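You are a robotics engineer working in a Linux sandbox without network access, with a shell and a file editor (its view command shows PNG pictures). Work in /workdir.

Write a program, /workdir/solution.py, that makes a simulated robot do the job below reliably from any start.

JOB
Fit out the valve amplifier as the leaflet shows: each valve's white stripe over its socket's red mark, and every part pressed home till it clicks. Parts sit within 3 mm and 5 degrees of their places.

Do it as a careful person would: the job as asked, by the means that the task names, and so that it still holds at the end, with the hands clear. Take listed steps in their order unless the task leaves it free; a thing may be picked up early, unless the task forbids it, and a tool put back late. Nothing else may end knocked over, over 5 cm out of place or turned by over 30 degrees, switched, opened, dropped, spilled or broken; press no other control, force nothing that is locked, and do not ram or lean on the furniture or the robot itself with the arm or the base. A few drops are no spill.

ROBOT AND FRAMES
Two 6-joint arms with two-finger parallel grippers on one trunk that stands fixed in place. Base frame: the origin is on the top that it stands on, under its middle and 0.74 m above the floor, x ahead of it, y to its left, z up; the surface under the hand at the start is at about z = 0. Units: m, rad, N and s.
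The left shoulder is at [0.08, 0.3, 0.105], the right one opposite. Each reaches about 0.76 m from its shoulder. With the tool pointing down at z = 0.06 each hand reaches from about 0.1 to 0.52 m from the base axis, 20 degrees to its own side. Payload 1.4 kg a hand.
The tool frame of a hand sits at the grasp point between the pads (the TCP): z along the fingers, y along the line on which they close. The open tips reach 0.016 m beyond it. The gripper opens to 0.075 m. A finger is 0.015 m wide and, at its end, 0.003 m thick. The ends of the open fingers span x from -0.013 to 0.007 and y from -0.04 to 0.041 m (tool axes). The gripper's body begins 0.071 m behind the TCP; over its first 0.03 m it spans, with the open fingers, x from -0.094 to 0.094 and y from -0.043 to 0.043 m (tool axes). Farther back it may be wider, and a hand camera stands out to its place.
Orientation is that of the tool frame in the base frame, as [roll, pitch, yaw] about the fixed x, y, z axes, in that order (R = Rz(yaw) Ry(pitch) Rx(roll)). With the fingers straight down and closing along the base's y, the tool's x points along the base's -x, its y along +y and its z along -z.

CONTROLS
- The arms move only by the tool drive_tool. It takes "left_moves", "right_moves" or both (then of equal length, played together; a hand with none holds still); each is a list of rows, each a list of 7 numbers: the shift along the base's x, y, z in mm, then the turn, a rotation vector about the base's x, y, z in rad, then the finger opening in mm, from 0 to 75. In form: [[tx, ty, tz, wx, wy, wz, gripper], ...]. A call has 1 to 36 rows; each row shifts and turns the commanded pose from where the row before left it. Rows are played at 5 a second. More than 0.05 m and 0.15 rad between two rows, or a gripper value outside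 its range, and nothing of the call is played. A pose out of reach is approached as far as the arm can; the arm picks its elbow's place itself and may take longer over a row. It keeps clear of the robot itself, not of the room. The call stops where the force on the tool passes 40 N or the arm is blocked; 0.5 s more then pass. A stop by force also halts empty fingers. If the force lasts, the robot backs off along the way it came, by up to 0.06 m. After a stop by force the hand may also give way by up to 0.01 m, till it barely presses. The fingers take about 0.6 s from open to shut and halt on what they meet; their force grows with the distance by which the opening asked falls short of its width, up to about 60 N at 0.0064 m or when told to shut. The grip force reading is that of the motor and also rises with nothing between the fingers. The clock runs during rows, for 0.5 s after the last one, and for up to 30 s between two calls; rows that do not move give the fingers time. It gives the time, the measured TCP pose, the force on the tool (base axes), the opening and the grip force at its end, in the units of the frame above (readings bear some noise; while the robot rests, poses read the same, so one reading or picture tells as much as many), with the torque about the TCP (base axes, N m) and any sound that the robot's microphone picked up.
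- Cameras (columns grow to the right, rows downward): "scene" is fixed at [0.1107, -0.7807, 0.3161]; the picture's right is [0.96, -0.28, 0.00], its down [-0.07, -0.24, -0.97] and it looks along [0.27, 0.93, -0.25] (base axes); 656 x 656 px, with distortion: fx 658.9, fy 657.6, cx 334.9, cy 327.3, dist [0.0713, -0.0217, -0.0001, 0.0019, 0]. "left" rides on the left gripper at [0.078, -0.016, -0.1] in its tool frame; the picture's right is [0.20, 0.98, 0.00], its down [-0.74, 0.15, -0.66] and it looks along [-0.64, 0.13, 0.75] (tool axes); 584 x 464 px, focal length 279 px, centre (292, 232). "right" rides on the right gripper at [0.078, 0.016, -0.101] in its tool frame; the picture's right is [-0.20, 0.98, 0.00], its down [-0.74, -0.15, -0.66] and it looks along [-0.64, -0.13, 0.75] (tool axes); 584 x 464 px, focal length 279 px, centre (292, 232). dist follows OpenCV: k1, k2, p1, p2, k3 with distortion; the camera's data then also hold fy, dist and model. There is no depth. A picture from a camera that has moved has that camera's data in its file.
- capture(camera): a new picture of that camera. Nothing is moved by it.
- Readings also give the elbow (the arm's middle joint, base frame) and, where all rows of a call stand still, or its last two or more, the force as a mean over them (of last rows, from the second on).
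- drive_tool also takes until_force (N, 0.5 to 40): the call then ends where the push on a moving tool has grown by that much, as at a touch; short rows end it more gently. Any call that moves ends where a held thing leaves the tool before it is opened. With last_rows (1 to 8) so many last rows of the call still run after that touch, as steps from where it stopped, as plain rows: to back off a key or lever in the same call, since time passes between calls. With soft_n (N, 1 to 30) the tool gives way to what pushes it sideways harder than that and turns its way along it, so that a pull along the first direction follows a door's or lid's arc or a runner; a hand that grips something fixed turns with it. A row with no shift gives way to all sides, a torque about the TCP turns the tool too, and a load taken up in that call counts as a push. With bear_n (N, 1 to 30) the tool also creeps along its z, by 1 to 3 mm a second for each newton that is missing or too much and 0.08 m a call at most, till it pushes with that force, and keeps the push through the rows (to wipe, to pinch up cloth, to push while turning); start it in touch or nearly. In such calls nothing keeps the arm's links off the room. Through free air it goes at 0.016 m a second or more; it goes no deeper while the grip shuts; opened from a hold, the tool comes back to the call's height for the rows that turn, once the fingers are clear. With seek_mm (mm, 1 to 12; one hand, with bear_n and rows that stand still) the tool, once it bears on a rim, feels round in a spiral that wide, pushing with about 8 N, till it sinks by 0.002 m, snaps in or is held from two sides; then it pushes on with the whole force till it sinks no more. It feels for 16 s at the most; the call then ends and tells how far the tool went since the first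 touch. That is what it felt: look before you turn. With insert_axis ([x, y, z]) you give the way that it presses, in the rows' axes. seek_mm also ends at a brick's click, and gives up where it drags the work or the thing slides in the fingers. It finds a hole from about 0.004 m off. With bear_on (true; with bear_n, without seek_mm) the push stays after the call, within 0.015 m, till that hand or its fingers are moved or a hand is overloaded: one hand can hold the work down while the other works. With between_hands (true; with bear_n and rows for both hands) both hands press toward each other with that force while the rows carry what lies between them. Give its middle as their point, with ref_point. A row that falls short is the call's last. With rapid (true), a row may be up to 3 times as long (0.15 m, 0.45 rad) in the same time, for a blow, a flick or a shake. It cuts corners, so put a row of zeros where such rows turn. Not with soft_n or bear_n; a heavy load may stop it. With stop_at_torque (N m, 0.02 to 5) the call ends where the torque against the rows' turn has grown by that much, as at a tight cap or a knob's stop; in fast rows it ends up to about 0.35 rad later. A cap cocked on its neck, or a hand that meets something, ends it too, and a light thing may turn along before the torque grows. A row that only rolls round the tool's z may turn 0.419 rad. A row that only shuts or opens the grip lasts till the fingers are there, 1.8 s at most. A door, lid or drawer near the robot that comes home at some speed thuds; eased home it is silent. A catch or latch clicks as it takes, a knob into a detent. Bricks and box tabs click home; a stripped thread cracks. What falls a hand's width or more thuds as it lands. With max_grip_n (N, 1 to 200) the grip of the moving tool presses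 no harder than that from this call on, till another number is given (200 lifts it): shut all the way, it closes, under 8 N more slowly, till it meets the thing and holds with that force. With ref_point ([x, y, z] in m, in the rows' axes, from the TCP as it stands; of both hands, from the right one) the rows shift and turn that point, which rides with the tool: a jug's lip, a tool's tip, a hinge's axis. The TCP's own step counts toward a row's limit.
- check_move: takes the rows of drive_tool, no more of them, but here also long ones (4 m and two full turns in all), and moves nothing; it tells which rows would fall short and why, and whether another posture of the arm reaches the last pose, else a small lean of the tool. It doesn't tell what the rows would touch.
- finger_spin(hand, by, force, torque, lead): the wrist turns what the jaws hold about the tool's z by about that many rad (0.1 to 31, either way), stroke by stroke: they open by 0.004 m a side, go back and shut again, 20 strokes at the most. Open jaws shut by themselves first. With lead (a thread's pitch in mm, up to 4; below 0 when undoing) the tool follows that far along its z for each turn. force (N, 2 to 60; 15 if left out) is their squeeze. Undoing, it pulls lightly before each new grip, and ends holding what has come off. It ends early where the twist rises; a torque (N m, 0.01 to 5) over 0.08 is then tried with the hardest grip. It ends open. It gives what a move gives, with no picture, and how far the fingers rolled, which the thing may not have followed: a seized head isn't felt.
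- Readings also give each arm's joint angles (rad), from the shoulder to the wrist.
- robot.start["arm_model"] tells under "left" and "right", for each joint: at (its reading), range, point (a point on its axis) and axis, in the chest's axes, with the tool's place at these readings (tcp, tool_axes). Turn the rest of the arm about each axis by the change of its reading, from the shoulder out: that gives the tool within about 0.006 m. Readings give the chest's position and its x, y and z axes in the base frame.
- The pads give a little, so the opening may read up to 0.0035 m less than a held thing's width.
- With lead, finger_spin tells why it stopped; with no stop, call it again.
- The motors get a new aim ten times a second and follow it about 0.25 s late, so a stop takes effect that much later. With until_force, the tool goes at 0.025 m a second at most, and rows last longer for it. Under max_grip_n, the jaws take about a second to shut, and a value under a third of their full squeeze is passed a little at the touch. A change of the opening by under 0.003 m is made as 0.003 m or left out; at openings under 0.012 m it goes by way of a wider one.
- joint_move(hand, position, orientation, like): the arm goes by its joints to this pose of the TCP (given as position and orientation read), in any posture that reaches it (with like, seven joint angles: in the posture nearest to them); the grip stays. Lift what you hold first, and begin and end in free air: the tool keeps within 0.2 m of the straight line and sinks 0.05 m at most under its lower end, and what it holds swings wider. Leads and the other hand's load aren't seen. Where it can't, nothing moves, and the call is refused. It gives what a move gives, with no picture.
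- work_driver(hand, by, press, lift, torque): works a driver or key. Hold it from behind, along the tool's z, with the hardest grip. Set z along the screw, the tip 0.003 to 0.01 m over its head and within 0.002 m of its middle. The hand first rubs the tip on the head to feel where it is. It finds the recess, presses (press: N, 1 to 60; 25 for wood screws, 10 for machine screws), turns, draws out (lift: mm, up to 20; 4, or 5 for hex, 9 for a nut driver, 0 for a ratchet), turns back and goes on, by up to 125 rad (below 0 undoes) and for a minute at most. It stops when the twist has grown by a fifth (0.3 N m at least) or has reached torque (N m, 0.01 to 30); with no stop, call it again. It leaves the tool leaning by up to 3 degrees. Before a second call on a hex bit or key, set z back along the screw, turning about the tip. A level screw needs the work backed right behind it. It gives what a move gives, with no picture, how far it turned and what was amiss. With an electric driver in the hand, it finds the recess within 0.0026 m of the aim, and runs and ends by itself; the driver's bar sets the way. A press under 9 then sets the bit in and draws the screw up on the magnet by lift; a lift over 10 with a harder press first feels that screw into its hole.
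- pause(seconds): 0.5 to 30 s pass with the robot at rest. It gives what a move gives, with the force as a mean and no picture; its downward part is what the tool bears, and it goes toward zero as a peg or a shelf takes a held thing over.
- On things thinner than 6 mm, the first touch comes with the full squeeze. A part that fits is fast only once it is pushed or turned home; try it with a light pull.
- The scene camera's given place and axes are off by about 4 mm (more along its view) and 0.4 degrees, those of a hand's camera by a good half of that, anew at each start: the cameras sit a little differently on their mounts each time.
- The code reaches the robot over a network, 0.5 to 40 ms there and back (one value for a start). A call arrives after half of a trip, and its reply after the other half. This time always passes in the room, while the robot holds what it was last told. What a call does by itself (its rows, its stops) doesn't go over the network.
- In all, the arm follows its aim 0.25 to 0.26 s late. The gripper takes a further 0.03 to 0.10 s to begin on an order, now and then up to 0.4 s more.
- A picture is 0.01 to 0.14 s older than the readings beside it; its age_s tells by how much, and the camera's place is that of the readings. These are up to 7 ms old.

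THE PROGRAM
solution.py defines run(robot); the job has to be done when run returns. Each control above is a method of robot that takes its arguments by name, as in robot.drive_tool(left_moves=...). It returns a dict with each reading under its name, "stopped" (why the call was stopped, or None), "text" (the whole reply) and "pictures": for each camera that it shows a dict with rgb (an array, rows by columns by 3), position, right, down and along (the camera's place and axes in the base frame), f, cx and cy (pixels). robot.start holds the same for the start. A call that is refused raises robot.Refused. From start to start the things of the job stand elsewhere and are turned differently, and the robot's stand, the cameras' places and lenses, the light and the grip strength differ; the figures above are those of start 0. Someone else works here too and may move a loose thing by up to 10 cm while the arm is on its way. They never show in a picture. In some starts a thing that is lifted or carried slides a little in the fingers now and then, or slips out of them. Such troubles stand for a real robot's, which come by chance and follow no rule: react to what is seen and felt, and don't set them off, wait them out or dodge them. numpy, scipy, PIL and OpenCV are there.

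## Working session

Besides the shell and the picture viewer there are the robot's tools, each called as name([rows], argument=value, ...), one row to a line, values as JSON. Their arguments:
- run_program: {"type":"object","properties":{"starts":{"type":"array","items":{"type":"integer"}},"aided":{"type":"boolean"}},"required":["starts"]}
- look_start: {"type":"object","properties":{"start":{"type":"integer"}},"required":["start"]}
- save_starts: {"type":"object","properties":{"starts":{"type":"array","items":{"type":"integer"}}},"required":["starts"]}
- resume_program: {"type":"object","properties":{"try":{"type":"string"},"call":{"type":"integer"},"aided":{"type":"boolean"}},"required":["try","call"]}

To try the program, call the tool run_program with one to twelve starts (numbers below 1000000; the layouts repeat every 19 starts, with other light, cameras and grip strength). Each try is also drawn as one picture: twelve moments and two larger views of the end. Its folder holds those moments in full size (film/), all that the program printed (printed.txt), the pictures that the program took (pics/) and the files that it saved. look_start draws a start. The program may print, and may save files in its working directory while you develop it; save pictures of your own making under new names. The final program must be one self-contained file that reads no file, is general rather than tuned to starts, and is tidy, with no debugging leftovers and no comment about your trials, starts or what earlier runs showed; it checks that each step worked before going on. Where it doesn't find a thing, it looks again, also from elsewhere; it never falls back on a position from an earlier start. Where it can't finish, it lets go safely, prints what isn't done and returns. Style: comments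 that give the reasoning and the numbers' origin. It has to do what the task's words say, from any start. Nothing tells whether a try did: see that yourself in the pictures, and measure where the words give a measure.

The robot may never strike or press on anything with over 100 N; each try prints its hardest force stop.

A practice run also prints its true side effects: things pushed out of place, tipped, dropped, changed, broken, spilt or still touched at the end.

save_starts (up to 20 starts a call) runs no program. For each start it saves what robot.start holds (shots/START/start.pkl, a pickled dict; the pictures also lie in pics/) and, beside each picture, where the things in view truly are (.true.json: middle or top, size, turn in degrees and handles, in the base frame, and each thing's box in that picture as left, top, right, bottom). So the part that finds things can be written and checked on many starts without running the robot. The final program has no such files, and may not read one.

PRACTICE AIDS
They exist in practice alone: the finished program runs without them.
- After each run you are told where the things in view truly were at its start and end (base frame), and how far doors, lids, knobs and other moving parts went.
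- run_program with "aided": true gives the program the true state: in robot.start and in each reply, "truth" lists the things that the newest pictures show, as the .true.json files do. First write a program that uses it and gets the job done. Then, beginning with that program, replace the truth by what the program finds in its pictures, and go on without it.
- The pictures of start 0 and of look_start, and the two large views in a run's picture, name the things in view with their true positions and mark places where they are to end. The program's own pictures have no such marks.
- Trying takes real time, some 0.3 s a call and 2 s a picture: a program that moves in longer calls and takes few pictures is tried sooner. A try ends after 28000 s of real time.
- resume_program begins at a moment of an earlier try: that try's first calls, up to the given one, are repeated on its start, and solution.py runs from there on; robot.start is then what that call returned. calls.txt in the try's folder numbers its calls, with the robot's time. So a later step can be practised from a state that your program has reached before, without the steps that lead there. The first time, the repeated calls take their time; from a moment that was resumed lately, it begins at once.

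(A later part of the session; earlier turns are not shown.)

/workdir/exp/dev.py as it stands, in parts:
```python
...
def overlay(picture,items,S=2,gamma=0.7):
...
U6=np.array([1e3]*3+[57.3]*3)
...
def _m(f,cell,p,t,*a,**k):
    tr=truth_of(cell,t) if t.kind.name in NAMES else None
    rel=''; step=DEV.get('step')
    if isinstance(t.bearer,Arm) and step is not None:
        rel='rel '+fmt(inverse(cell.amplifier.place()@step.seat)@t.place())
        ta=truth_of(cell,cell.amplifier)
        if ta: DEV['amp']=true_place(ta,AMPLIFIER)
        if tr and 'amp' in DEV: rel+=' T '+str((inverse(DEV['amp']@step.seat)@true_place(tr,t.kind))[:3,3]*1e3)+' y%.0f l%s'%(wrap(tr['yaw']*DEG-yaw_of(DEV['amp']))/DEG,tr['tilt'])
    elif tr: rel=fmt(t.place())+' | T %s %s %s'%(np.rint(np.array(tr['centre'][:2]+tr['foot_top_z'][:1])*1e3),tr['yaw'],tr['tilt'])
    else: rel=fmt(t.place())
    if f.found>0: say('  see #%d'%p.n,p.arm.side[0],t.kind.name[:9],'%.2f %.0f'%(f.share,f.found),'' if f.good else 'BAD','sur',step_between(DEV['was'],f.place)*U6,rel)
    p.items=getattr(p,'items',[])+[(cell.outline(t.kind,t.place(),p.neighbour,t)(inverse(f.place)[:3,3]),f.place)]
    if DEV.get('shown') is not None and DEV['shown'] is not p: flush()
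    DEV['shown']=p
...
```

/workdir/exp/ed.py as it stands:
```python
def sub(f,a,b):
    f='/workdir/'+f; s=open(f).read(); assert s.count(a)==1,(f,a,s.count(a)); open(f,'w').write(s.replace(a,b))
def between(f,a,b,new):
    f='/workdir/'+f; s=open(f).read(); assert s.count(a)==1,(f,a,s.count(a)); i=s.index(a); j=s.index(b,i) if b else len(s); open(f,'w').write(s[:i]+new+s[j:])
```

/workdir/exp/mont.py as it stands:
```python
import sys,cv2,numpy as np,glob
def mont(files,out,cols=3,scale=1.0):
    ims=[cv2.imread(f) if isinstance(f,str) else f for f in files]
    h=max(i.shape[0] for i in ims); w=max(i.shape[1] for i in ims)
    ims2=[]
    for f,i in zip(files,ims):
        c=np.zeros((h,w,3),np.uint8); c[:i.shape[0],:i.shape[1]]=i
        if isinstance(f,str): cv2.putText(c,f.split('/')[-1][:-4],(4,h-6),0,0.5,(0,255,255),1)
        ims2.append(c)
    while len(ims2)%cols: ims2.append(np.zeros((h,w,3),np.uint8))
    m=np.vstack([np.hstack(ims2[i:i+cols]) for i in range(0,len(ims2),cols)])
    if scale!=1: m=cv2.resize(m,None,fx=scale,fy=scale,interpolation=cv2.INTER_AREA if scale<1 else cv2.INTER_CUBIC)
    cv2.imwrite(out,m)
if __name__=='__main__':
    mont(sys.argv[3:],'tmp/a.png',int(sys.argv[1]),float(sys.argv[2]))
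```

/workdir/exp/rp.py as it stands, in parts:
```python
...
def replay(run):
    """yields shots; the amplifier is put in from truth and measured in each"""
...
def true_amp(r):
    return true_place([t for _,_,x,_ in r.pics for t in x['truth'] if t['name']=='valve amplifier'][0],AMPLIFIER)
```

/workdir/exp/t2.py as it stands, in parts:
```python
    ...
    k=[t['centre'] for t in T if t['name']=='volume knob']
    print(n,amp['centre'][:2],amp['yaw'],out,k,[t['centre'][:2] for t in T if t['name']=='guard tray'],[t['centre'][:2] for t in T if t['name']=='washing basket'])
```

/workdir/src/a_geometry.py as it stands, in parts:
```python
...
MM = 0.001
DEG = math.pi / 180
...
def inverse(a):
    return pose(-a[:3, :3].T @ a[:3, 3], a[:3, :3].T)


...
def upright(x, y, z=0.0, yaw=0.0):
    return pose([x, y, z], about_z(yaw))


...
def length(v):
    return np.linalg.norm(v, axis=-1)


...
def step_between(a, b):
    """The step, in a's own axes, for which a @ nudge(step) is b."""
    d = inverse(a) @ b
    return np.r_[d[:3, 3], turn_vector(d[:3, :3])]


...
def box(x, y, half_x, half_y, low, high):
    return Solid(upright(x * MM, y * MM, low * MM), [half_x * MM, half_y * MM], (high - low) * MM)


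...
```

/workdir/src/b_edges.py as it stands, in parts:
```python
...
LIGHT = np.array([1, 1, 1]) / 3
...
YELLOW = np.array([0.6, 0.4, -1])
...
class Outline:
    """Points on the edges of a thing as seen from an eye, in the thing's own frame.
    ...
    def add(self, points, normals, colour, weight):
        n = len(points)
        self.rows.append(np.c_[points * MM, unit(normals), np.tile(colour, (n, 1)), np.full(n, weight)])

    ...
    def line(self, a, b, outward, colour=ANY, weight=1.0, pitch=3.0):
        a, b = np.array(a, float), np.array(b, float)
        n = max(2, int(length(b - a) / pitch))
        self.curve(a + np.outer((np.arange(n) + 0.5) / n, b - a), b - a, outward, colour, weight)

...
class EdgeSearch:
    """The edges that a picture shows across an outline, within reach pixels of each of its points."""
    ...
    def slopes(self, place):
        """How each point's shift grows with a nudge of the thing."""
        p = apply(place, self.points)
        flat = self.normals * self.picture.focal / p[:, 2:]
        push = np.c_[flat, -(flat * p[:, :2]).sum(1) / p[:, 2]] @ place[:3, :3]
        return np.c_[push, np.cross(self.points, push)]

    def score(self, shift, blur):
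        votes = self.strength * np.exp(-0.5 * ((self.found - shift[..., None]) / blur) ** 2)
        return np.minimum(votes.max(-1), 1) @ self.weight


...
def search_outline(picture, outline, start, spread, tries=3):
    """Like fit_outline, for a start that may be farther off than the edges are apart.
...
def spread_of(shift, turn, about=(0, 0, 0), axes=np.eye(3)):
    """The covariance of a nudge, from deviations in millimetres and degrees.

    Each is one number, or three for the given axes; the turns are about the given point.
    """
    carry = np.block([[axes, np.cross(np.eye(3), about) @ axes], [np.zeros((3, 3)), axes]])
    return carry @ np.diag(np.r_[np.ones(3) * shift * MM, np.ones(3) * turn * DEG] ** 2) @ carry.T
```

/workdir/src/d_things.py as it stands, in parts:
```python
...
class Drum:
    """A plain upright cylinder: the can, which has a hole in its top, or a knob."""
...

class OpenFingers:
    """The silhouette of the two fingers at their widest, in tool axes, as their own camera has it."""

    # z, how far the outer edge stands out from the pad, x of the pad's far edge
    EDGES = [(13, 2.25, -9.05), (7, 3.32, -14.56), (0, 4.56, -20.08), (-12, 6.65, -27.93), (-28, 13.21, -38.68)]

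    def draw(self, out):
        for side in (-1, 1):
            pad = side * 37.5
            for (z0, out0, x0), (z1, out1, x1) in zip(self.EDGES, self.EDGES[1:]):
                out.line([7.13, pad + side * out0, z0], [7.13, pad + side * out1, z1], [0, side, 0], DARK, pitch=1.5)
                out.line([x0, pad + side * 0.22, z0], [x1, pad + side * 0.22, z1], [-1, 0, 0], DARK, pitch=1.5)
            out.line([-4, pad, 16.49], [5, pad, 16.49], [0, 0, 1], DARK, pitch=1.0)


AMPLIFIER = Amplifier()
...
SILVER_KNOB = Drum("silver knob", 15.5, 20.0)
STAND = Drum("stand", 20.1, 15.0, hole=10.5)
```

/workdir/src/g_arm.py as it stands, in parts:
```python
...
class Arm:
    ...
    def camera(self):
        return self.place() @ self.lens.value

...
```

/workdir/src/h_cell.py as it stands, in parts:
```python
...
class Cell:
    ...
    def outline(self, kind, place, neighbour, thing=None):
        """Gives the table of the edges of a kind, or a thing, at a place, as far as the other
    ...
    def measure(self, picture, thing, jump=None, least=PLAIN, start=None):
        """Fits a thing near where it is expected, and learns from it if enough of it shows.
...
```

View /workdir/tmp/a.png

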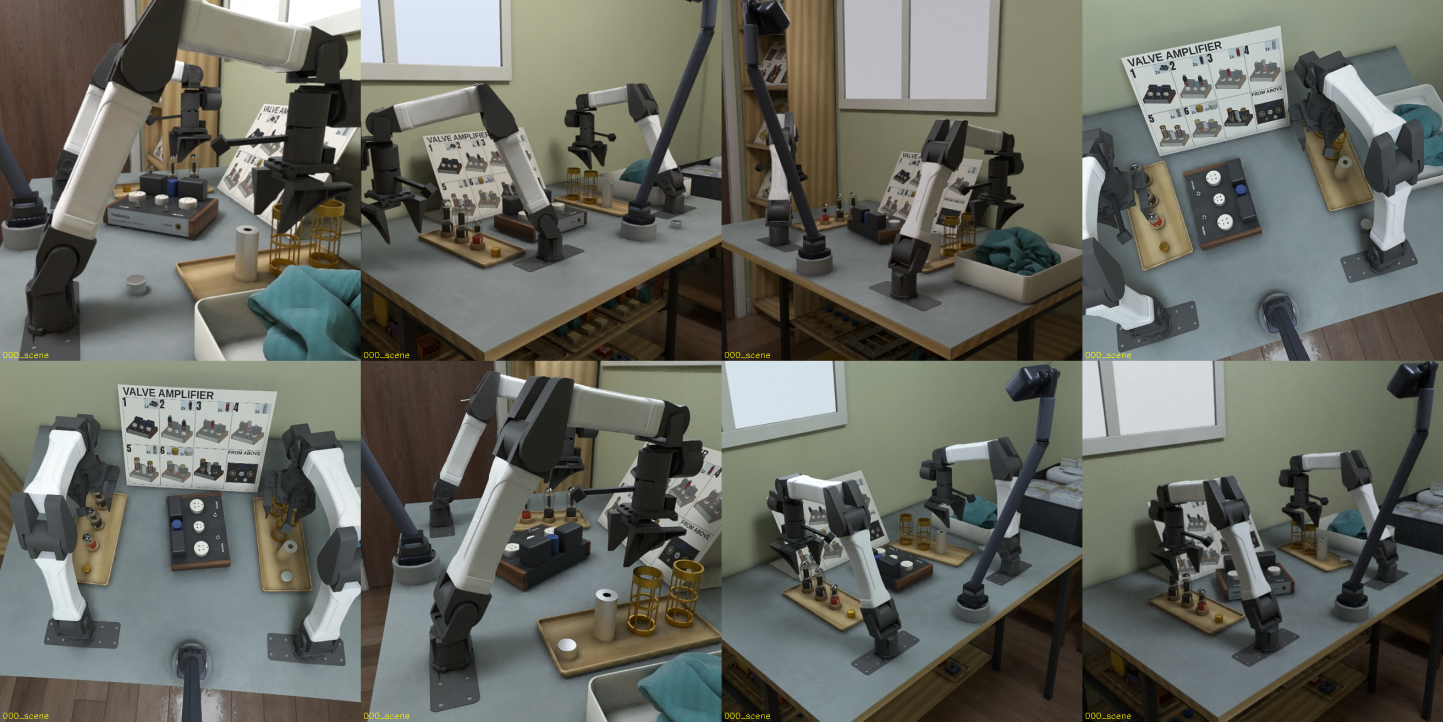

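```bash
cd /workdir && cat src/b_edges.py src/b_maps.py src/e_belief.py; cat exp/lib.py; ls exp
```

```text
# ---------------------------------------------------------------- fitting shapes to pictures
# The arms' readings are some millimetres and degrees off, but a hand's camera is rigid with its
# fingers. So whatever has to be exact is measured from that camera, by laying the known outline
# of a thing over the edges in the picture.

# What the inner side of an edge has more of than the outer side, as weights on red, green, blue.
ANY = np.zeros(3)
LIGHT = np.array([1, 1, 1]) / 3
DARK = -LIGHT
RED = np.array([1, -0.7, -0.3])
BLUE = np.array([-0.8, -0.2, 1])
YELLOW = np.array([0.6, 0.4, -1])
BRASS = np.array([0.6, 0.1, -1.2])


class Outline:
    """Points on the edges of a thing as seen from an eye, in the thing's own frame.

    Each has the normal of the plane through the eye and the edge, pointing to the outer side,
    the colour of the inner side and a weight. Shapes are given in millimetres.
    """

    def __init__(self, eye):
        self.eye, self.rows = np.asarray(eye) / MM, []

    def add(self, points, normals, colour, weight):
        n = len(points)
        self.rows.append(np.c_[points * MM, unit(normals), np.tile(colour, (n, 1)), np.full(n, weight)])

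    def curve(self, points, tangents, outward, colour, weight):
        normals = np.cross(tangents, points - self.eye)
        self.add(points, normals * np.sign((normals * outward).sum(-1))[:, None], colour, weight)

    def line(self, a, b, outward, colour=ANY, weight=1.0, pitch=3.0):
        a, b = np.array(a, float), np.array(b, float)
        n = max(2, int(length(b - a) / pitch))
        self.curve(a + np.outer((np.arange(n) + 0.5) / n, b - a), b - a, outward, colour, weight)

    def ring(self, centre, radius, colour=ANY, weight=1.0, half=None, pitch=2.0):
        """A level circle; half is "near" or "far" for a rim whose other half is another edge."""
        n = max(10, int(2 * math.pi * radius / pitch))
        angle = 2 * math.pi * (np.arange(n) + 0.5) / n
        out = np.c_[np.cos(angle), np.sin(angle), np.zeros(n)]
        if half:
            facing = out @ (self.eye - centre) > radius
            out = out[facing == (half == "near")]
        self.curve(centre + radius * out, np.cross(UP, out), out, colour, weight)

    def bore(self, low, high, radius, colour):
        """The outline of what is seen through an upright tube about the origin, from above."""
        for z, other, half in ((low, high, "far"), (high, low, "near")):
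            self.ring(np.array([0.0, 0.0, z]), radius, colour, half=half)
            rim = self.rows[-1][:, :3] / MM
            passes = self.eye + (rim - self.eye) * (other - self.eye[2]) / (z - self.eye[2])
            self.rows[-1] = self.rows[-1][length(passes[:, :2]) < radius]

    def flanks(self, centre, profile, colour=ANY, weight=1.0, pitch=2.0):
        """The two sides of a turned shape, whose profile is a list of (height, radius)."""
        eye = self.eye - [*centre, 0]
        for (z0, r0), (z1, r1) in zip(profile, profile[1:]):
            n = max(1, int(math.hypot(z1 - z0, r1 - r0) / pitch))
            share = (np.arange(n) + 0.5) / n
            z, r, slope = z0 + share * (z1 - z0), r0 + share * (r1 - r0), (r1 - r0) / (z1 - z0)
            cosine = (r - slope * (z - eye[2])) / max(math.hypot(eye[0], eye[1]), 1e-6)
            seen = np.abs(cosine) < 1
            z, r = z[seen], r[seen]
            for side in (-1, 1):
                angle = math.atan2(eye[1], eye[0]) + side * np.arccos(cosine[seen])
                c, s = np.cos(angle), np.sin(angle)
                self.add(np.c_[centre[0] + r * c, centre[1] + r * s, z],
                         np.c_[c, s, np.full(len(z), -slope)], colour, weight)

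    def table(self, solids=()):
        """Rows of point, normal, colour and weight, less those behind the solids."""
        rows = np.vstack(self.rows)
        return rows[~hidden(solids, self.eye * MM, rows[:, :3])]


class Picture:
    def __init__(self, data):
        self.rgb = data["rgb"].astype(np.float32)
        self.smooth = cv2.GaussianBlur(self.rgb, (0, 0), 0.7)
        self.height, self.width = self.rgb.shape[:2]
        self.focal = np.array([data["f"], data.get("fy", data["f"])])
        self.centre = np.array([data["cx"], data["cy"]]) - 0.5
        self.bend = np.asarray(data.get("dist", [0, 0]))[:2]
        axes = Rotation.from_matrix(np.array([data["right"], data["down"], data["along"]]).T)
        self.read = pose(data["position"], axes.as_matrix())
        self.open = np.ones((self.height, self.width), np.uint8)

    def pixels(self, points):
        """Where points, given in the camera's frame, show; far outside for those behind it."""
        depth = points[..., 2:]
        flat = np.clip(points[..., :2] / np.maximum(depth, 1e-6), -1.5, 1.5)
        r2 = (flat ** 2).sum(-1, keepdims=True)
        flat = flat * (1 + self.bend[0] * r2 + self.bend[1] * r2 ** 2)
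        return np.where(depth > 0.01, flat * self.focal + self.centre, -999.0)

    def shows(self, pixels, border=4):
        x, y = np.rint(pixels[..., 0]).astype(int), np.rint(pixels[..., 1]).astype(int)
        inside = (x >= border) & (y >= border) & (x < self.width - border) & (y < self.height - border)
        return inside & (self.open[np.clip(y, 0, self.height - 1), np.clip(x, 0, self.width - 1)] > 0)

    def sample(self, pixels, image=None):
        image = self.smooth if image is None else image
        count = pixels[..., 0].size
        grid = np.zeros((-(-count // 256) * 256 + 256, 2), np.float32)
        grid[:count] = pixels.reshape(-1, 2)
        out = cv2.remap(image, grid.reshape(-1, 256, 2), None, cv2.INTER_LINEAR,
                        borderMode=cv2.BORDER_REPLICATE)
        return out.reshape(len(grid), -1)[:count].reshape(pixels.shape[:-1] + image.shape[2:])


class EdgeSearch:
    """The edges that a picture shows across an outline, within reach pixels of each of its points."""

    STEP = 0.5

    def __init__(self, picture, table, place, reach):
        pixels = picture.pixels(apply(place, table[:, :3]))
        seen = picture.shows(pixels)
        table, self.pixels = table[seen], pixels[seen]
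        self.picture, self.points, self.weight = picture, table[:, :3], table[:, 9]
        self.normals = unit((table[:, 3:6] @ place[:3, :3].T)[:, :2])
        count = int(reach / self.STEP) + 3
        self.offsets = self.STEP * np.arange(-count, count + 1)
        across = self.pixels[:, None] + self.offsets[:, None] * self.normals[:, None]
        along = (self.normals[:, ::-1] * [0.8, -0.8])[:, None]
        colours = sum(picture.sample(across + k * along) for k in (-1, 0, 1)) / 3
        fall = colours[:, :-2] - colours[:, 2:]
        keyed = (fall * table[:, None, 6:9]).sum(-1)
        free = ~table[:, 6:9].any(1)
        keyed[free] = length(fall[free]) / math.sqrt(3)
        self.offsets = self.offsets[1:-1]
        left, mid, right = keyed[:, :-2], keyed[:, 1:-1], keyed[:, 2:]
        peak = (mid > left) & (mid >= right) & picture.shows(across[:, 2:-2], 1)
        # Contrast counts against the brightness there, so that shade does not matter; it levels
        # off, so that one glaring edge does not outvote the right one.
        contrast = np.maximum(mid / (colours[:, 2:-2].mean(-1) + 40) - 0.012, 0) * peak
        strength = contrast ** 2 / (contrast ** 2 + 0.04 ** 2) * (1 + np.minimum(contrast, 0.3))
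        exact = self.offsets[1:-1] + self.STEP * (right - left) / np.maximum(2 * (2 * mid - left - right), 1e-6)
        best = np.argsort(-strength, axis=1)[:, :2 + int(reach / 2)]
        self.strength = np.take_along_axis(strength, best, 1)
        self.found = np.take_along_axis(np.clip(exact, -99, 99), best, 1)

    def shift(self, place):
        return ((self.picture.pixels(apply(place, self.points)) - self.pixels) * self.normals).sum(1)

    def pull(self, shift, blur):
        """For each point, how far off its likeliest edges lie, and how far to trust that (0 to 1)."""
        gap = self.found - shift[:, None]
        votes = self.strength * np.exp(-0.5 * (gap / blur) ** 2)
        total = votes.sum(1)
        return (votes * gap).sum(1) / np.maximum(total, 1e-9), total / (total + 0.15)

    def slopes(self, place):
        """How each point's shift grows with a nudge of the thing."""
        p = apply(place, self.points)
        flat = self.normals * self.picture.focal / p[:, 2:]
        push = np.c_[flat, -(flat * p[:, :2]).sum(1) / p[:, 2]] @ place[:3, :3]
        return np.c_[push, np.cross(self.points, push)]

    def score(self, shift, blur):
        votes = self.strength * np.exp(-0.5 * ((self.found - shift[..., None]) / blur) ** 2)
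        return np.minimum(votes.max(-1), 1) @ self.weight


class Fit:
    """A thing's pose in a camera's frame and what the edges alone tell of a nudge of it.

    found is the weight of the outline that lies on edges, share its part of all that is in view.
    """

    def __init__(self, place, information=None, drive=None, found=0.0, expected=1.0):
        self.place, self.information, self.drive = place, information, drive
        self.found, self.expected, self.share, self.good = found, expected, found / expected, False

    def holds(self, least):
        return self.share >= least and self.found >= 12


# The least share of a fit: for a thing that is known to be right there, where grey on grey leaves
# few edges; as a rule, since an outline laid on other things gets up to 0.35; and to be sure.
FAINT, PLAIN, SURE = 0.3, 0.4, 0.6

# The edges' errors are not independent, so each is counted as if it were this many pixels off.
EDGE_NOISE = 1.0


def fit_outline(picture, outline, start, spread, prior=None, blurs=(3.0, 1.5, 0.8, 0.6)):
    """Moves a thing from start till its outline lies on the picture's edges.

    outline(eye) gives the table of edges. The prior pose (start, if none) with its covariance
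    holds what the picture leaves open.
    """
    place, prior = start, start if prior is None else prior
    stiffness = np.linalg.inv(spread)
    for blur in blurs:
        search = EdgeSearch(picture, outline(inverse(place)[:3, 3]), place, 2.5 * blur + 1)
        if len(search.points) < 8:
            return Fit(start)
        for _ in range(5):
            gap, trust = search.pull(search.shift(place), blur)
            slopes = search.slopes(place)
            weight = search.weight * trust / max(EDGE_NOISE, blur) ** 2
            information, drive = slopes.T @ (weight[:, None] * slopes), slopes.T @ (weight * gap)
            step = np.linalg.solve(information + stiffness, drive + stiffness @ step_between(place, prior))
            place = place @ nudge(step)
    return Fit(place, information, drive - information @ step,
               search.score(search.shift(place), 0.8), search.weight.sum())


def search_outline(picture, outline, start, spread, tries=3):
    """Like fit_outline, for a start that may be farther off than the edges are apart.

    Poses are drawn from the prior, scored against the edges, and the best few are fitted.
    """
    table = outline(inverse(start)[:3, 3])
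    table = table[::1 + len(table) // 250]
    probe = EdgeSearch(picture, table, start, 1)
    if len(probe.points) < 8:
        return Fit(start)
    root = np.linalg.cholesky(spread)
    reach = float(np.clip(2.5 * np.median(length(probe.slopes(start) @ root)), 4, 30))
    search = EdgeSearch(picture, table, start, reach)
    slopes = search.slopes(start) @ root
    draws = np.random.default_rng(0).normal(size=(1500, 6))
    draws[0] = 0
    shifts = draws @ slopes.T
    scores = search.score(shifts, max(1.2, reach / 12)) / search.weight.sum() - 0.002 * (draws ** 2).sum(1)
    fits = []
    for _ in range(tries):
        best = int(np.argmax(scores))
        fits.append(fit_outline(picture, outline, start @ nudge(root @ draws[best]), spread, start,
                                (2.0, 1.2, 0.8, 0.6)))
        scores[np.abs(shifts - shifts[best]).mean(1) < max(1.5, reach / 10)] = -1
    return max(fits, key=lambda fit: fit.found * fit.share)


def spread_of(shift, turn, about=(0, 0, 0), axes=np.eye(3)):
    """The covariance of a nudge, from deviations in millimetres and degrees.

    Each is one number, or three for the given axes; the turns are about the given point.
    """
    carry = np.block([[axes, np.cross(np.eye(3), about) @ axes], [np.zeros((3, 3)), axes]])
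    return carry @ np.diag(np.r_[np.ones(3) * shift * MM, np.ones(3) * turn * DEG] ** 2) @ carry.T


class EdgeMaps:
    """How much more than by chance a picture has, within slack pixels, an edge of a given colour
    and direction. It scores an outline at many places at once."""

    WAYS = 16

    def __init__(self, picture, slack):
        self.picture, self.slack, self.maps = picture, slack, {}
        bright = picture.smooth.mean(-1, keepdims=True) + 40
        self.slopes = [cv2.Sobel(picture.smooth, cv2.CV_32F, i, 1 - i) / (8 * bright) for i in (1, 0)]

    def of(self, colour):
        if colour not in self.maps:
            if any(colour):
                x, y = (slope @ np.float32(colour) for slope in self.slopes)
                contrast, angle, period = np.hypot(x, y), np.arctan2(-y, -x), 2 * math.pi
            else:
                xx, xy, yy = ((self.slopes[i] * self.slopes[k]).mean(-1) for i, k in ((0, 0), (0, 1), (1, 1)))
                contrast, angle, period = np.sqrt(xx + yy), np.arctan2(2 * xy, xx - yy) / 2, math.pi
            # On a plain table a faint edge tells as much as a strong one does amid clutter.
            usual = 0.006 + cv2.blur(contrast, (10 * self.slack + 1,) * 2)
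            strength = self.picture.open * contrast ** 3 / (contrast ** 3 + usual ** 3)
            disc = cv2.getStructuringElement(cv2.MORPH_ELLIPSE, (2 * self.slack + 1,) * 2)
            layers = []
            for way in np.arange(self.WAYS) * 2 * math.pi / self.WAYS:
                aligned = np.abs((angle - way + period / 2) % period - period / 2) < 20 * DEG
                near = cv2.dilate(np.float32(strength * aligned), disc)
                layers.append(np.int8(100 * (near - cv2.blur(near, (10 * self.slack + 1,) * 2))))
            self.maps[colour] = np.array(layers)
        return self.maps[colour]

    def score(self, table, place, shifts):
        """For each shift of the thing, in the camera's axes: the weight on edges, and that in view."""
        pixels = self.picture.pixels(np.float32(apply(place, table[:, :3])) + np.float32(shifts)[:, None])
        weight = self.picture.shows(pixels) * table[:, 9]
        x, y = (np.clip(np.rint(pixels[..., i]).astype(int), 0, size - 1)
                for i, size in enumerate((self.picture.width, self.picture.height)))
        normals = table[:, 3:6] @ place[:3, :3].T
        ways = np.rint(np.arctan2(normals[:, 1], normals[:, 0]) * self.WAYS / (2 * math.pi)).astype(int) % self.WAYS
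        found = np.zeros(len(shifts))
        for colour in set(map(tuple, table[:, 6:9])):
            some = (table[:, 6:9] == colour).all(1)
            found += (self.of(colour)[ways[some], y[:, some], x[:, some]] * weight[:, some]).sum(1) / 100
        return found, weight.sum(1)


# ---------------------------------------------------------------- what is believed
# One Kalman filter holds the errors of both arms and the poses of all things, so that every
# picture also calibrates the arm that took it.

class Unknown:
    """A pose, or six angles, that the belief estimates; a step of it has six numbers."""

    def __init__(self, value, first):
        self.value, self.span = value, slice(first, first + 6)

    def after(self, step):
        return self.value @ nudge(step) if self.value.ndim == 2 else self.value + step


class Belief:
    def __init__(self):
        self.unknowns, self.spread = [], np.zeros((0, 0))

    def add(self, value, spread):
        unknown = Unknown(value, len(self.spread))
        self.unknowns.append(unknown)
        self.spread = np.pad(self.spread, (0, 6))
        self.reset(unknown, value, spread)
        return unknown

    def reset(self, unknown, value, spread):
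        self.fade(unknown, 0.0, spread)
        unknown.value = value

    def fade(self, unknown, keep, spread):
        """Keeps only a share of what is known of the unknown; spread is that of knowing nothing."""
        keep = keep * np.ones(6)
        self.spread[unknown.span] *= keep[:, None]
        self.spread[:, unknown.span] *= keep
        self.loosen(unknown, (1 - np.outer(keep, keep)) * spread)

    def loosen(self, unknown, spread):
        self.spread[unknown.span, unknown.span] += spread

    def slopes(self, measure, unknowns):
        """How a nudge of the pose measure() grows with the steps of all unknowns."""
        middle, out = measure(), np.zeros((6, len(self.spread)))
        for unknown in unknowns:
            kept = unknown.value
            for i, step in enumerate(1e-5 * np.eye(6)):
                unknown.value = unknown.after(step)
                out[:, unknown.span.start + i] = step_between(middle, measure()) / 1e-5
                unknown.value = kept
        return out

    def spread_in(self, measure, unknowns):
        slopes = self.slopes(measure, unknowns)
        return slopes @ self.spread @ slopes.T

    def learn(self, measure, unknowns, fit, noise):
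        """Takes in a fit of the pose measure(); noise is the error that its edges have in common."""
        soften = np.linalg.inv(np.eye(6) + fit.information @ noise)
        information, drive = soften @ fit.information, soften @ fit.drive
        before = [unknown.value for unknown in self.unknowns]
        step = np.zeros(len(self.spread))
        for _ in range(2):
            slopes = self.slopes(measure, unknowns)
            gain = self.spread @ slopes.T @ np.linalg.inv(np.eye(6) + information @ slopes @ self.spread @ slopes.T)
            step = gain @ (drive + information @ (step_between(measure(), fit.place) + slopes @ step))
            for unknown, value in zip(self.unknowns, before):
                unknown.value = value
                unknown.value = unknown.after(step[unknown.span])
        self.spread = self.spread - gain @ information @ slopes @ self.spread
        self.spread = (self.spread + self.spread.T) / 2


def plausibility(fit, expected, spread):
    """The log likelihood of a fit, but for a constant, if its pose is expected with this spread."""
    pull = fit.drive + fit.information @ step_between(expected, fit.place)
    widen = np.eye(6) + spread @ fit.information
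    return (pull @ np.linalg.solve(widen, spread @ pull) - np.linalg.slogdet(widen)[1]) / 2


class Thing:
    """One thing of the job. Its pose is kept relative to what bears it: a hand, the amplifier, or
    (with no bearer) the table."""

    def __init__(self, belief, kind, place, spread):
        self.kind, self.bearer, self.own = kind, None, belief.add(place, spread)
        self.home = place

    def place(self):
        return self.own.value if self.bearer is None else self.bearer.place() @ self.own.value

    def unknowns(self):
        return [self.own] + (self.bearer.unknowns() if self.bearer else [])

    def solids(self):
        place = self.place()
        return [solid.moved(place) for solid in self.kind.solids]
import glob,sys,pickle
sys.path.insert(0,'/workdir/exp')
from mont import mont
for _f in sorted(glob.glob('/workdir/src/[a-z]_*.py')):
    exec(compile(open(_f).read(),_f,'exec'))
np.set_printoptions(precision=3,suppress=True,linewidth=200)
def overlay(picture,items,S=2,crop=None,flip=False,gamma=0.7):
    im=cv2.resize(((picture.rgb[...,::-1]/255)**gamma*255).astype(np.uint8),None,fx=S,fy=S,interpolation=cv2.INTER_CUBIC)
    allp=[]
    for table,place in items:
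        s=EdgeSearch(picture,table,place,3)
        if not len(s.points): continue
        gap,tr=s.pull(s.shift(place),0.8)
        for p,t in zip(s.pixels,tr):
            cv2.circle(im,tuple(np.rint(((p+0.5)*S-0.5)*8).astype(int)),8,(0,255,0) if t>0.6 else (0,0,255),-1,cv2.LINE_AA,3)
        allp.append(s.pixels)
    if crop is True and allp:
        p=np.vstack(allp); lo=np.maximum(p.min(0)-12,0); hi=p.max(0)+12; crop=(*lo,*hi)
    if crop not in (None,True):
        x0,y0,x1,y1=[int(c*S) for c in crop]; im=im[y0:y1,x0:x1]
    return np.ascontiguousarray(im[::-1,::-1]) if flip else im
def read_tool(last,h): return pose(last[h+'_position'],Rotation.from_euler('xyz',last[h+'_orientation']).as_matrix())
def load(run,tags=None):
    out=[]
    for tag,c,r,last in pickle.load(open(glob.glob(f'/workdir/runs/{run}*/log.pkl')[0],'rb')):
        if tags and tag not in tags: continue
        p=Picture(r['pictures'][c]); p.truth=r.get('truth'); p.last=last; p.tag=tag; p.cam=c
        if c!='scene':
            p.tool=read_tool(last,c); p.mount=inverse(p.tool)@p.read; mask_own_hand(p,p.mount,last[c+'_gripper_width'])
        out.append(p)
    return out
armerr.py
armerr2.py
ba.py
base.py
build.py
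cal_amp.py
cal_amp2.py
cal_finger.py
cal_parts.py
cal_parts2.py
calib.py
dev.py
e1.py
e2.py
e3.py
e4.py
e5.py
e6.py
e7.py
e8.py
ed.py
fr.py
fr2.py
fr3.py
holdana.py
holdset.py
holdtest.py
kin.py
lib.py
mont.py
ortho.py
p1.py
p2.py
p3.py
p4.py
p5.py
plot.py
rp.py
rp1.py
rp2.py
rp3.py
rp4.py
rp5.py
rp6.py
rp7.py
rp8.py
rp9.py
self1.py
self2.py
self3.py
self4.py
self5.py
self6.py
self7.py
self8.py
show.sh
sim.py
sim2.py
sum.py
t1.py
t10.py
t11.py
t2.py
t3.py
t4.py
t5.py
t6.py
t7.py
t8.py
t9.py
```

```bash
cd /workdir && cat exp/rp.py; sed -n 1,40p exp/rp9.py; du -sh runs; ls runs | tail -60 | tr '\n' ' '; df -h /workdir | tail -1
```

```text
from lib import *
import time,json
_d=open('/workdir/exp/dev.py').read()
def say(*a): print(*a)
exec(_d[_d.index('U6='):_d.index('#HOOKS')])
class Rep:
    def __init__(s,run):
        s.pics=pickle.load(open(glob.glob(f'/workdir/runs/{run}/log.pkl')[0],'rb')); n=int(run.split('start')[1])%19
        s.start=dict(pickle.load(open(f'/workdir/shots/{n}/start.pkl','rb')))
        for side in ('left','right'):
            j=json.load(open(f'/workdir/runs/{run}/pics/000_{side}.json')); s.start['pictures'][side]={**s.start['pictures'][side],**{k:v for k,v in j.items() if k in s.start['pictures'][side] and k!='rgb'}}
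        s.truth=[]
    def capture(s,camera): return s.cur
def replay(run):
    """yields shots; the amplifier is put in from truth and measured in each"""
    r=Rep(run); cell=Cell(r)
    def shots():
        for i,(n,cam,reply,last) in enumerate(r.pics):
            arm=cell.arms[cam=='right']; before=[a.read for a in cell.arms]
            cell.state=last; [a.take_readings() for a in cell.arms]; r.cur=reply; r.truth=reply['truth']
            for a,b in zip(cell.arms,before): a.forget(a.read-b)
            if i<2:
                p=Picture(reply['pictures'][cam]); cell.belief.reset(arm.lens,inverse(arm.chain.tool(arm.read))@p.read,LENS_SPREAD)
                cell.find_fingers(arm)
            else:
                p=Shot(cell,arm); p.n=n; p.truth=reply['truth']; yield p
    return r,cell,shots()
def true_amp(r):
    return true_place([t for _,_,x,_ in r.pics for t in x['truth'] if t['name']=='valve amplifier'][0],AMPLIFIER)
from rp import *
run,lo,hi=sys.argv[1],int(sys.argv[2]),int(sys.argv[3])
r,cell,shots=replay(run); amp=cell.amplifier=cell.add(AMPLIFIER,true_amp(r),spread_of(np.array([10,10,0.3]),np.array([0.1,0.1,3])))
S=Search(cell); T={}
for p in shots:
    if p.n>hi: break
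    if p.n<40 or p.n>=lo: cell.measure(p,amp,least=0.6)
    if p.n>=lo:
        S.pictures.append(p)
        for t in p.truth: T[t['name']]=t['centre']
print({k:v for k,v in T.items() if 'knob' in k})
E={k:S.evidence(k) for k in (STAND,BRASS_KNOB,SILVER_KNOB)}
for k,e in E.items():
    e=e.copy()
    for _ in range(5):
        i=np.unravel_index(np.argmax(e),e.shape); near=length(S.grid-S.grid[i])<0.015
        print(k.name,S.grid[i][:2],['%.2f'%x[near].max() for x in E.values()]); e[length(S.grid-S.grid[i])<0.03]=0
6.5G	runs
019_start31 019_start33 019_start36 020_start0 021_start0 022_start0 023_start0 024_start0 025_start100 025_start101 025_start97 025_start98 026_start114 026_start115 026_start116 026_start119 026_start120 026_start122 027_start20 028_start20 029_start115 029_start118 029_start119 029_start120 029_start121 029_start123 029_start124 029_start125 030_start115 030_start118 030_start119 030_start120 030_start126 030_start127 031_start115 032_start115 033_start128 033_start129 033_start130 033_start131 033_start132 033_start134 034_start130 034_start135 034_start136 034_start137 034_start138 034_start139 035_start140 035_start141 035_start142 035_start143 035_start144 035_start145 036_start141 036_start149 036_start150 036_start154 036_start160 036_start162 /dev/vda        252G  8.5G   73G  11% /
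```

```bash
cd /workdir/exp && cat > e2.py <<'EOF'
from ed import *
sub('src/d_things.py','''class OpenFingers:''','''class Tray:
    """An open box with round corners, such as a tray or the washing basket beside the trays."""

    stands = 0.0

    def __init__(self, name, half, height, corner, colour, heap=0.0):
        self.name, self.half, self.height, self.corner, self.colour = name, np.array(half), height, corner, colour
        x, y = half
        if heap:
            self.solids = self.screens = [box(0, 0, x, y, 0, height), box(0, 0, x - 30, y - 20, 0, heap)]
        else:
            # The walls are 5 mm thick.
            self.solids = [wall for side in (-1, 1) for wall in (box(side * (x - 2.5), 0, 2.5, y, 0, height),
                                                                 box(0, side * (y - 2.5), x, 2.5, 0, height))]
            self.screens = []
        self.cores = []

    def draw(self, out):
        for way in np.array([[1, 0], [0, 1], [-1, 0], [0, -1]]):
            middle, along = way * self.half, way[::-1] * (self.half - self.corner)
            z = 0 if way @ (out.eye[:2] - middle) > 0 else self.height
            out.line([*middle - along, z], [*middle + along, z], [*way, 0], self.colour, pitch=5.0)


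class OpenFingers:''')
sub('src/d_things.py','''STAND = Drum("stand", 20.1, 15.0, hole=10.5)''','''STAND = Drum("stand", 20.1, 15.0, hole=10.5)
TRAY = Tray("tray", (70.0, 150.0), 13.0, 10.0, YELLOW)
BASKET = Tray("basket", (150.0, 116.0), 70.0, 25.0, LIGHT, heap=100.0)''')
EOF
python3 e2.py; cat > tr1.py <<'EOF'
from rp import *
run=sys.argv[1]; tags=[int(a) for a in sys.argv[2:]]
r,cell,shots=replay(run); amp=cell.amplifier=cell.add(AMPLIFIER,true_amp(r),spread_of(np.array([1,1,0.3]),np.array([0.1,0.1,0.5])))
ims=[]
for p in shots:
    cell.measure(p,amp,least=0.6)
    if p.n in tags:
        items=[]
        for t in p.truth:
            kind=TRAY if t['name'] in('guard tray','valve tray') else BASKET if 'basket' in t['name'] else None
            if kind:
                P=upright(*t['centre'][:2],0,t['yaw']*DEG); ol=cell.outline(kind,P,p.neighbour)
                f=search_outline(p,ol,inverse(p.camera())@P,spread_of(np.array([4,4,1]),np.array([.3,.3,1])))
                print(p.n,kind.name,'%.2f %.0f'%(f.share,f.found),step_between(P,p.camera()@f.place)*U6)
                items.append((ol(inverse(f.place)[:3,3]),f.place))
        cv2.imwrite('/workdir/tmp/t%d.png'%p.n,overlay(p,items,flip=True)); ims.append('/workdir/tmp/t%d.png'%p.n)
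    if p.n>=max(tags): break
print(' '.join(ims))
EOF
cd ..; ls runs/036_start150/ov_0[0-4]*; python3 exp/tr1.py 036_start150 $(ls runs/036_start150/ov_0[0-4]* | sed 's/.*ov_0*//;s/.jpg//' | head -12) | tee tmp/o.txt; python3 exp/mont.py 3 0.45 $(tail -1 tmp/o.txt)
```

```text
runs/036_start150/ov_008.jpg
runs/036_start150/ov_010.jpg
runs/036_start150/ov_013.jpg
runs/036_start150/ov_015.jpg
runs/036_start150/ov_017.jpg
runs/036_start150/ov_019.jpg
runs/036_start150/ov_022.jpg
runs/036_start150/ov_024.jpg
runs/036_start150/ov_027.jpg
runs/036_start150/ov_030.jpg
runs/036_start150/ov_033.jpg
runs/036_start150/ov_036.jpg
runs/036_start150/ov_039.jpg
runs/036_start150/ov_042.jpg
runs/036_start150/ov_045.jpg
runs/036_start150/ov_049.jpg
8 tray 0.81 101 [ 0.394 -0.549 -1.024 -0.001 -0.064 -0.045]
8 basket 0.50 59 [ 0.735  8.835  1.127 -0.278 -0.171  0.753]
8 tray 0.73 99 [ 4.601  0.606 -0.885 -0.158  0.722 -0.174]
10 basket 0.90 30 [-3.547 -0.032  0.018  0.003 -0.004  0.439]
10 tray 0.00 0 [-0.  0. -0.  0.  0. -0.]
10 tray 0.72 77 [ 4.961  0.345 -0.721 -0.072  0.478  0.008]
13 tray 0.82 27 [ 0.15  -0.526 -0.033 -0.007  0.009 -0.173]
13 tray 0.69 58 [-4.367 -1.268 -0.596 -0.025 -0.597  0.145]
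15 tray 0.78 23 [ 1.527 -1.325 -0.074 -0.007 -0.004 -0.48 ]
15 tray 0.74 79 [-4.244 -0.001 -1.103  0.021 -0.722 -0.155]
17 tray 0.54 35 [ 3.742  0.177  0.805  0.111  0.078 -0.199]
17 basket 0.86 74 [-3.255  6.428  0.989  0.099  0.12   0.074]
17 tray 0.00 0 [-0.  0.  0. -0. -0. -0.]
19 tray 0.76 91 [ 0.428 -0.129 -0.46   0.063 -0.017 -0.344]
19 tray 0.67 74 [-2.602  0.259 -0.59  -0.15  -0.731 -0.235]
19 basket 0.00 0 [ 0. -0.  0. -0. -0. -0.]
22 tray 0.76 41 [-0.123 -1.594 -0.096 -0.018 -0.006 -0.047]
22 basket 0.54 72 [ 0.139  8.282  0.812 -0.49  -0.162  0.875]
22 tray 0.72 94 [ 4.278  0.098 -0.702 -0.172  0.589 -0.174]
24 tray 0.72 59 [ 3.077  0.714 -1.527 -0.019  0.131 -0.553]
24 basket 0.00 0 [ 0.  0.  0. -0.  0.  0.]
24 tray 0.00 0 [ 0. -0.  0. -0. -0. -0.]
27 basket 0.98 101 [-1.169  3.649  2.413  0.249  0.225 -0.02 ]
27 tray 0.62 65 [ 1.593  2.775 -1.877  0.022 -0.395 -0.275]
27 tray 0.00 0 [ 0.  0.  0.  0.  0. -0.]
30 tray 0.77 96 [ 4.258  1.726 -2.772  0.039  0.441 -0.2  ]
30 basket 0.00 0 [0. 0. 0. 0. 0. 0.]
30 tray 0.00 0 [ 0. -0.  0.  0.  0.  0.]
33 tray 0.67 107 [-5.048  3.119 -2.394 -0.156 -0.713  0.072]
33 tray 0.00 0 [ 0. -0.  0.  0. -0. -0.]
36 basket 0.55 67 [-2.293  7.564  0.097 -0.592  0.047  0.171]
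36 tray 0.72 53 [ 3.923  0.617 -1.022  0.099  0.659 -0.297]
36 tray 0.00 0 [-0.  0.  0. -0.  0. -0.]
/workdir/tmp/t8.png /workdir/tmp/t10.png /workdir/tmp/t13.png /workdir/tmp/t15.png /workdir/tmp/t17.png /workdir/tmp/t19.png /workdir/tmp/t22.png /workdir/tmp/t24.png /workdir/tmp/t27.png /workdir/tmp/t30.png /workdir/tmp/t33.png /workdir/tmp/t36.png
```

View /workdir/tmp/a.png

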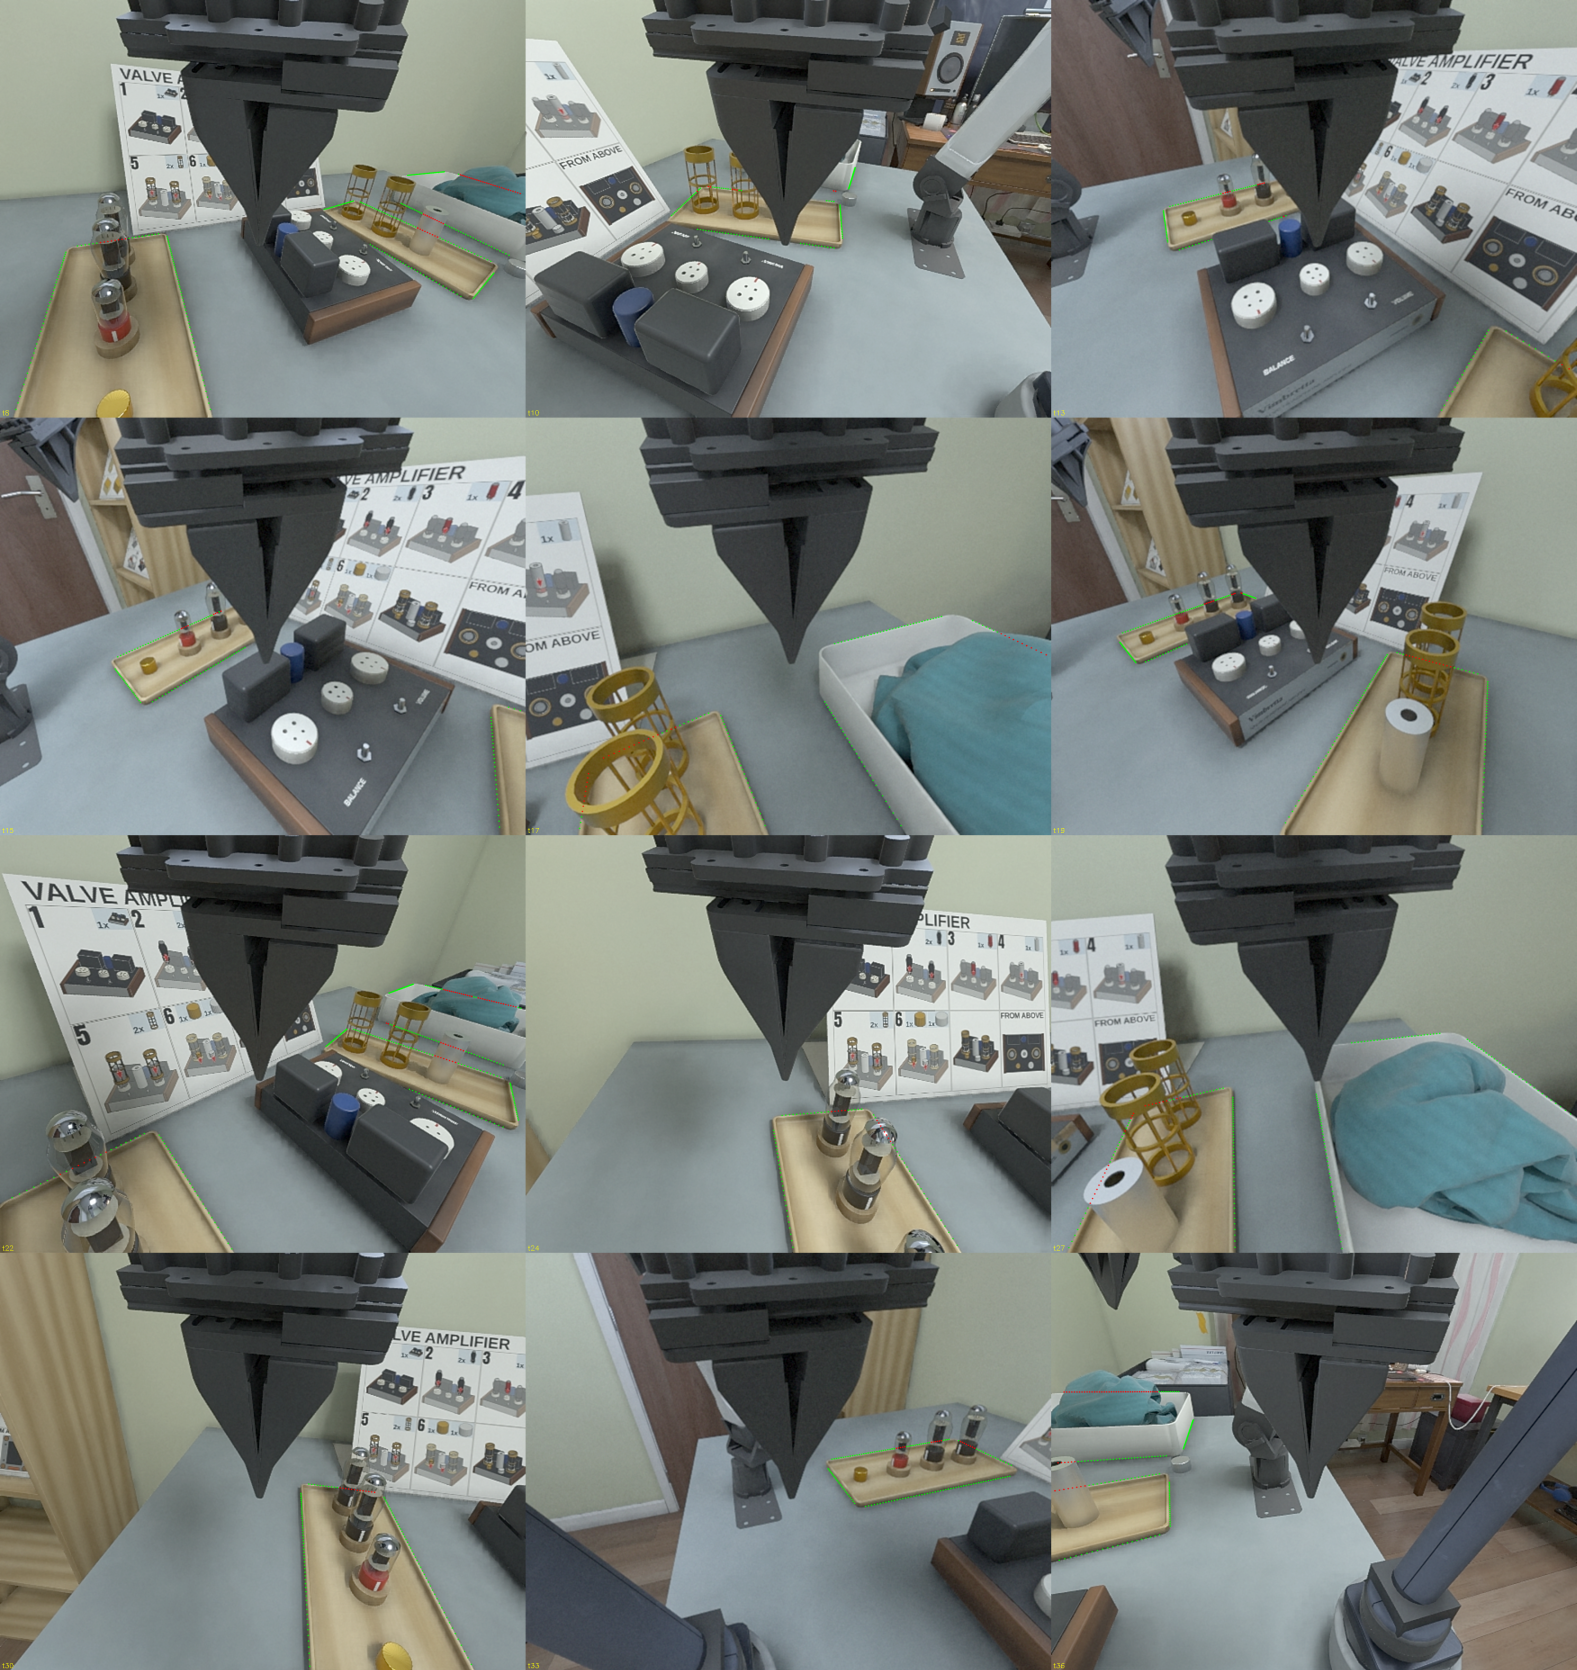

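```bash
cd /workdir/exp && cat > tr2.py <<'EOF'
from rp import *
rows={}
for run in ['036_start150','036_start149','036_start162','035_start142','035_start144','034_start136']:
    r,cell,shots=replay(run); amp=cell.amplifier=cell.add(AMPLIFIER,true_amp(r),spread_of(np.array([.3,.3,0.3]),np.array([0.1,0.1,0.3])))
    for p in shots:
        f=cell.measure(p,amp,least=0.6)
        if p.n>130: break
        if p.n<14: continue
        for t in p.truth:
            kind=TRAY if t['name'] in('guard tray','valve tray') else BASKET if 'basket' in t['name'] else None
            if not kind: continue
            P=upright(*t['centre'][:2],0,t['yaw']*DEG); seen=inverse(p.camera())@P; eye=inverse(seen)[:3,3]
            out=Outline(eye); kind.draw(out)
            for way,tab in zip(np.array([[1,0],[0,1],[-1,0],[0,-1]]),out.rows):
                d=length(tab[:,:3]-eye)
                if d.min()>0.4: continue
                tab=tab[d<0.42]
                s=EdgeSearch(p,tab,seen,12)
                if len(s.points)<12: continue
                per=s.slopes(seen)[:,:3]@tab[0,3:6]  # px per m along normal
                offs=np.arange(-12,12,0.25)*MM
                sc=s.score(offs[:,None]*per,0.8)/s.weight.sum()
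                if sc.max()>0.7: rows.setdefault((kind.name,'foot' if tab[0,2]==0 else 'top'),[]).append([tab[0,3:5]@way,tab[0,5],offs[sc.argmax()]/MM,abs(way[0])])
for k,v in rows.items():
    v=np.array(v); w=np.ones(len(v))
    for _ in range(10):
        c=np.linalg.lstsq(v[:,:2]*w[:,None],v[:,2]*w,rcond=None)[0]; e=v[:,2]-v[:,:2]@c; w=1/np.sqrt(1+(e/1.5)**2)
    print(k,len(v),'out,up',c,'mad',np.median(np.abs(e)))
    for lo,hi in((0,.3),(.3,.5),(.5,.7),(.7,.9),(.9,1.01)):
        m=(v[:,0]>=lo)&(v[:,0]<hi)
        if m.any(): print('   ',lo,m.sum(),np.median(v[m,2]),np.median(v[m,1]))
EOF
time python3 tr2.py
```

```text
('tray', 'foot') 36 out,up [-0.265  3.47 ] mad 0.688345082227203
    0.5 4 -2.375 -0.7595948917448965
    0.7 14 -2.75 -0.6095546349749614
    0.9 18 -1.25 -0.16185425083265043
('tray', 'top') 118 out,up [ 0.247 -0.833] mad 0.5882638275698604
    0.3 7 -0.25 0.8777485650374784
    0.5 20 -0.875 0.8038647948454691
    0.7 48 0.0 0.5450472307733805
    0.9 43 -0.25 0.21813708238975926
('basket', 'top') 6 out,up [0.099 3.911] mad 0.7268162438465386
    0.3 1 3.5 0.8682934976322861
    0.5 3 3.25 0.7915143574401008
    0.7 1 -1.25 0.7082353864188087
    0.9 1 1.0 0.20441893651254248
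('basket', 'foot') 15 out,up [-1.294  4.156] mad 1.2981428999209506
    0.3 1 -4.0 -0.8841084995961489
    0.5 1 -4.5 -0.7607336224303521
    0.7 4 -3.5 -0.5678873888370268
    0.9 9 -2.25 -0.21581212585386256
real	0m32.703s
user	0m45.691s
sys	0m1.111s
```

```bash
cd /workdir && python3 - <<'EOF'
import glob,re,collections,numpy as np
W=collections.defaultdict(list)
for f in glob.glob('runs/03[3-6]*/log.txt'):
    step=None; prev=None; armed=False
    for l in open(f):
        if l.startswith('====='): step=l.split(' t=')[0][6:]
        if l.startswith('== take'): armed=True; side=l.split()[2][0]; opened=False
        m=re.match(r'  #\d+ (\w) (\d+) .* w([\d.]+)',l)
        if m and armed and m[1]==side:
            w=float(m[3])
            if opened and w<prev-8: W[step].append(w); armed=False
            opened=w>40 or opened; prev=w
for k,v in W.items(): print(k,len(v),np.quantile(v,[0,.05,.5,.95,1]))
EOF
```

```text
first large valve 26 [34.3   34.325 34.7   35.175 35.2  ]
second large valve 28 [34.2   34.3   34.75  35.265 35.4  ]
small valve 24 [23.8 23.9 24.3 24.5 24.6]
shield can 24 [35.3   35.43  36.    36.085 36.3  ]
first guard 23 [47.1  47.61 48.5  48.7  48.7 ]
second guard 23 [47.6  47.72 48.6  48.7  48.8 ]
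balance knob 26 [ 0.    5.65 22.85 23.   23.1 ]
volume knob 39 [ 0.   0.  30.7 31.  34.1]
```

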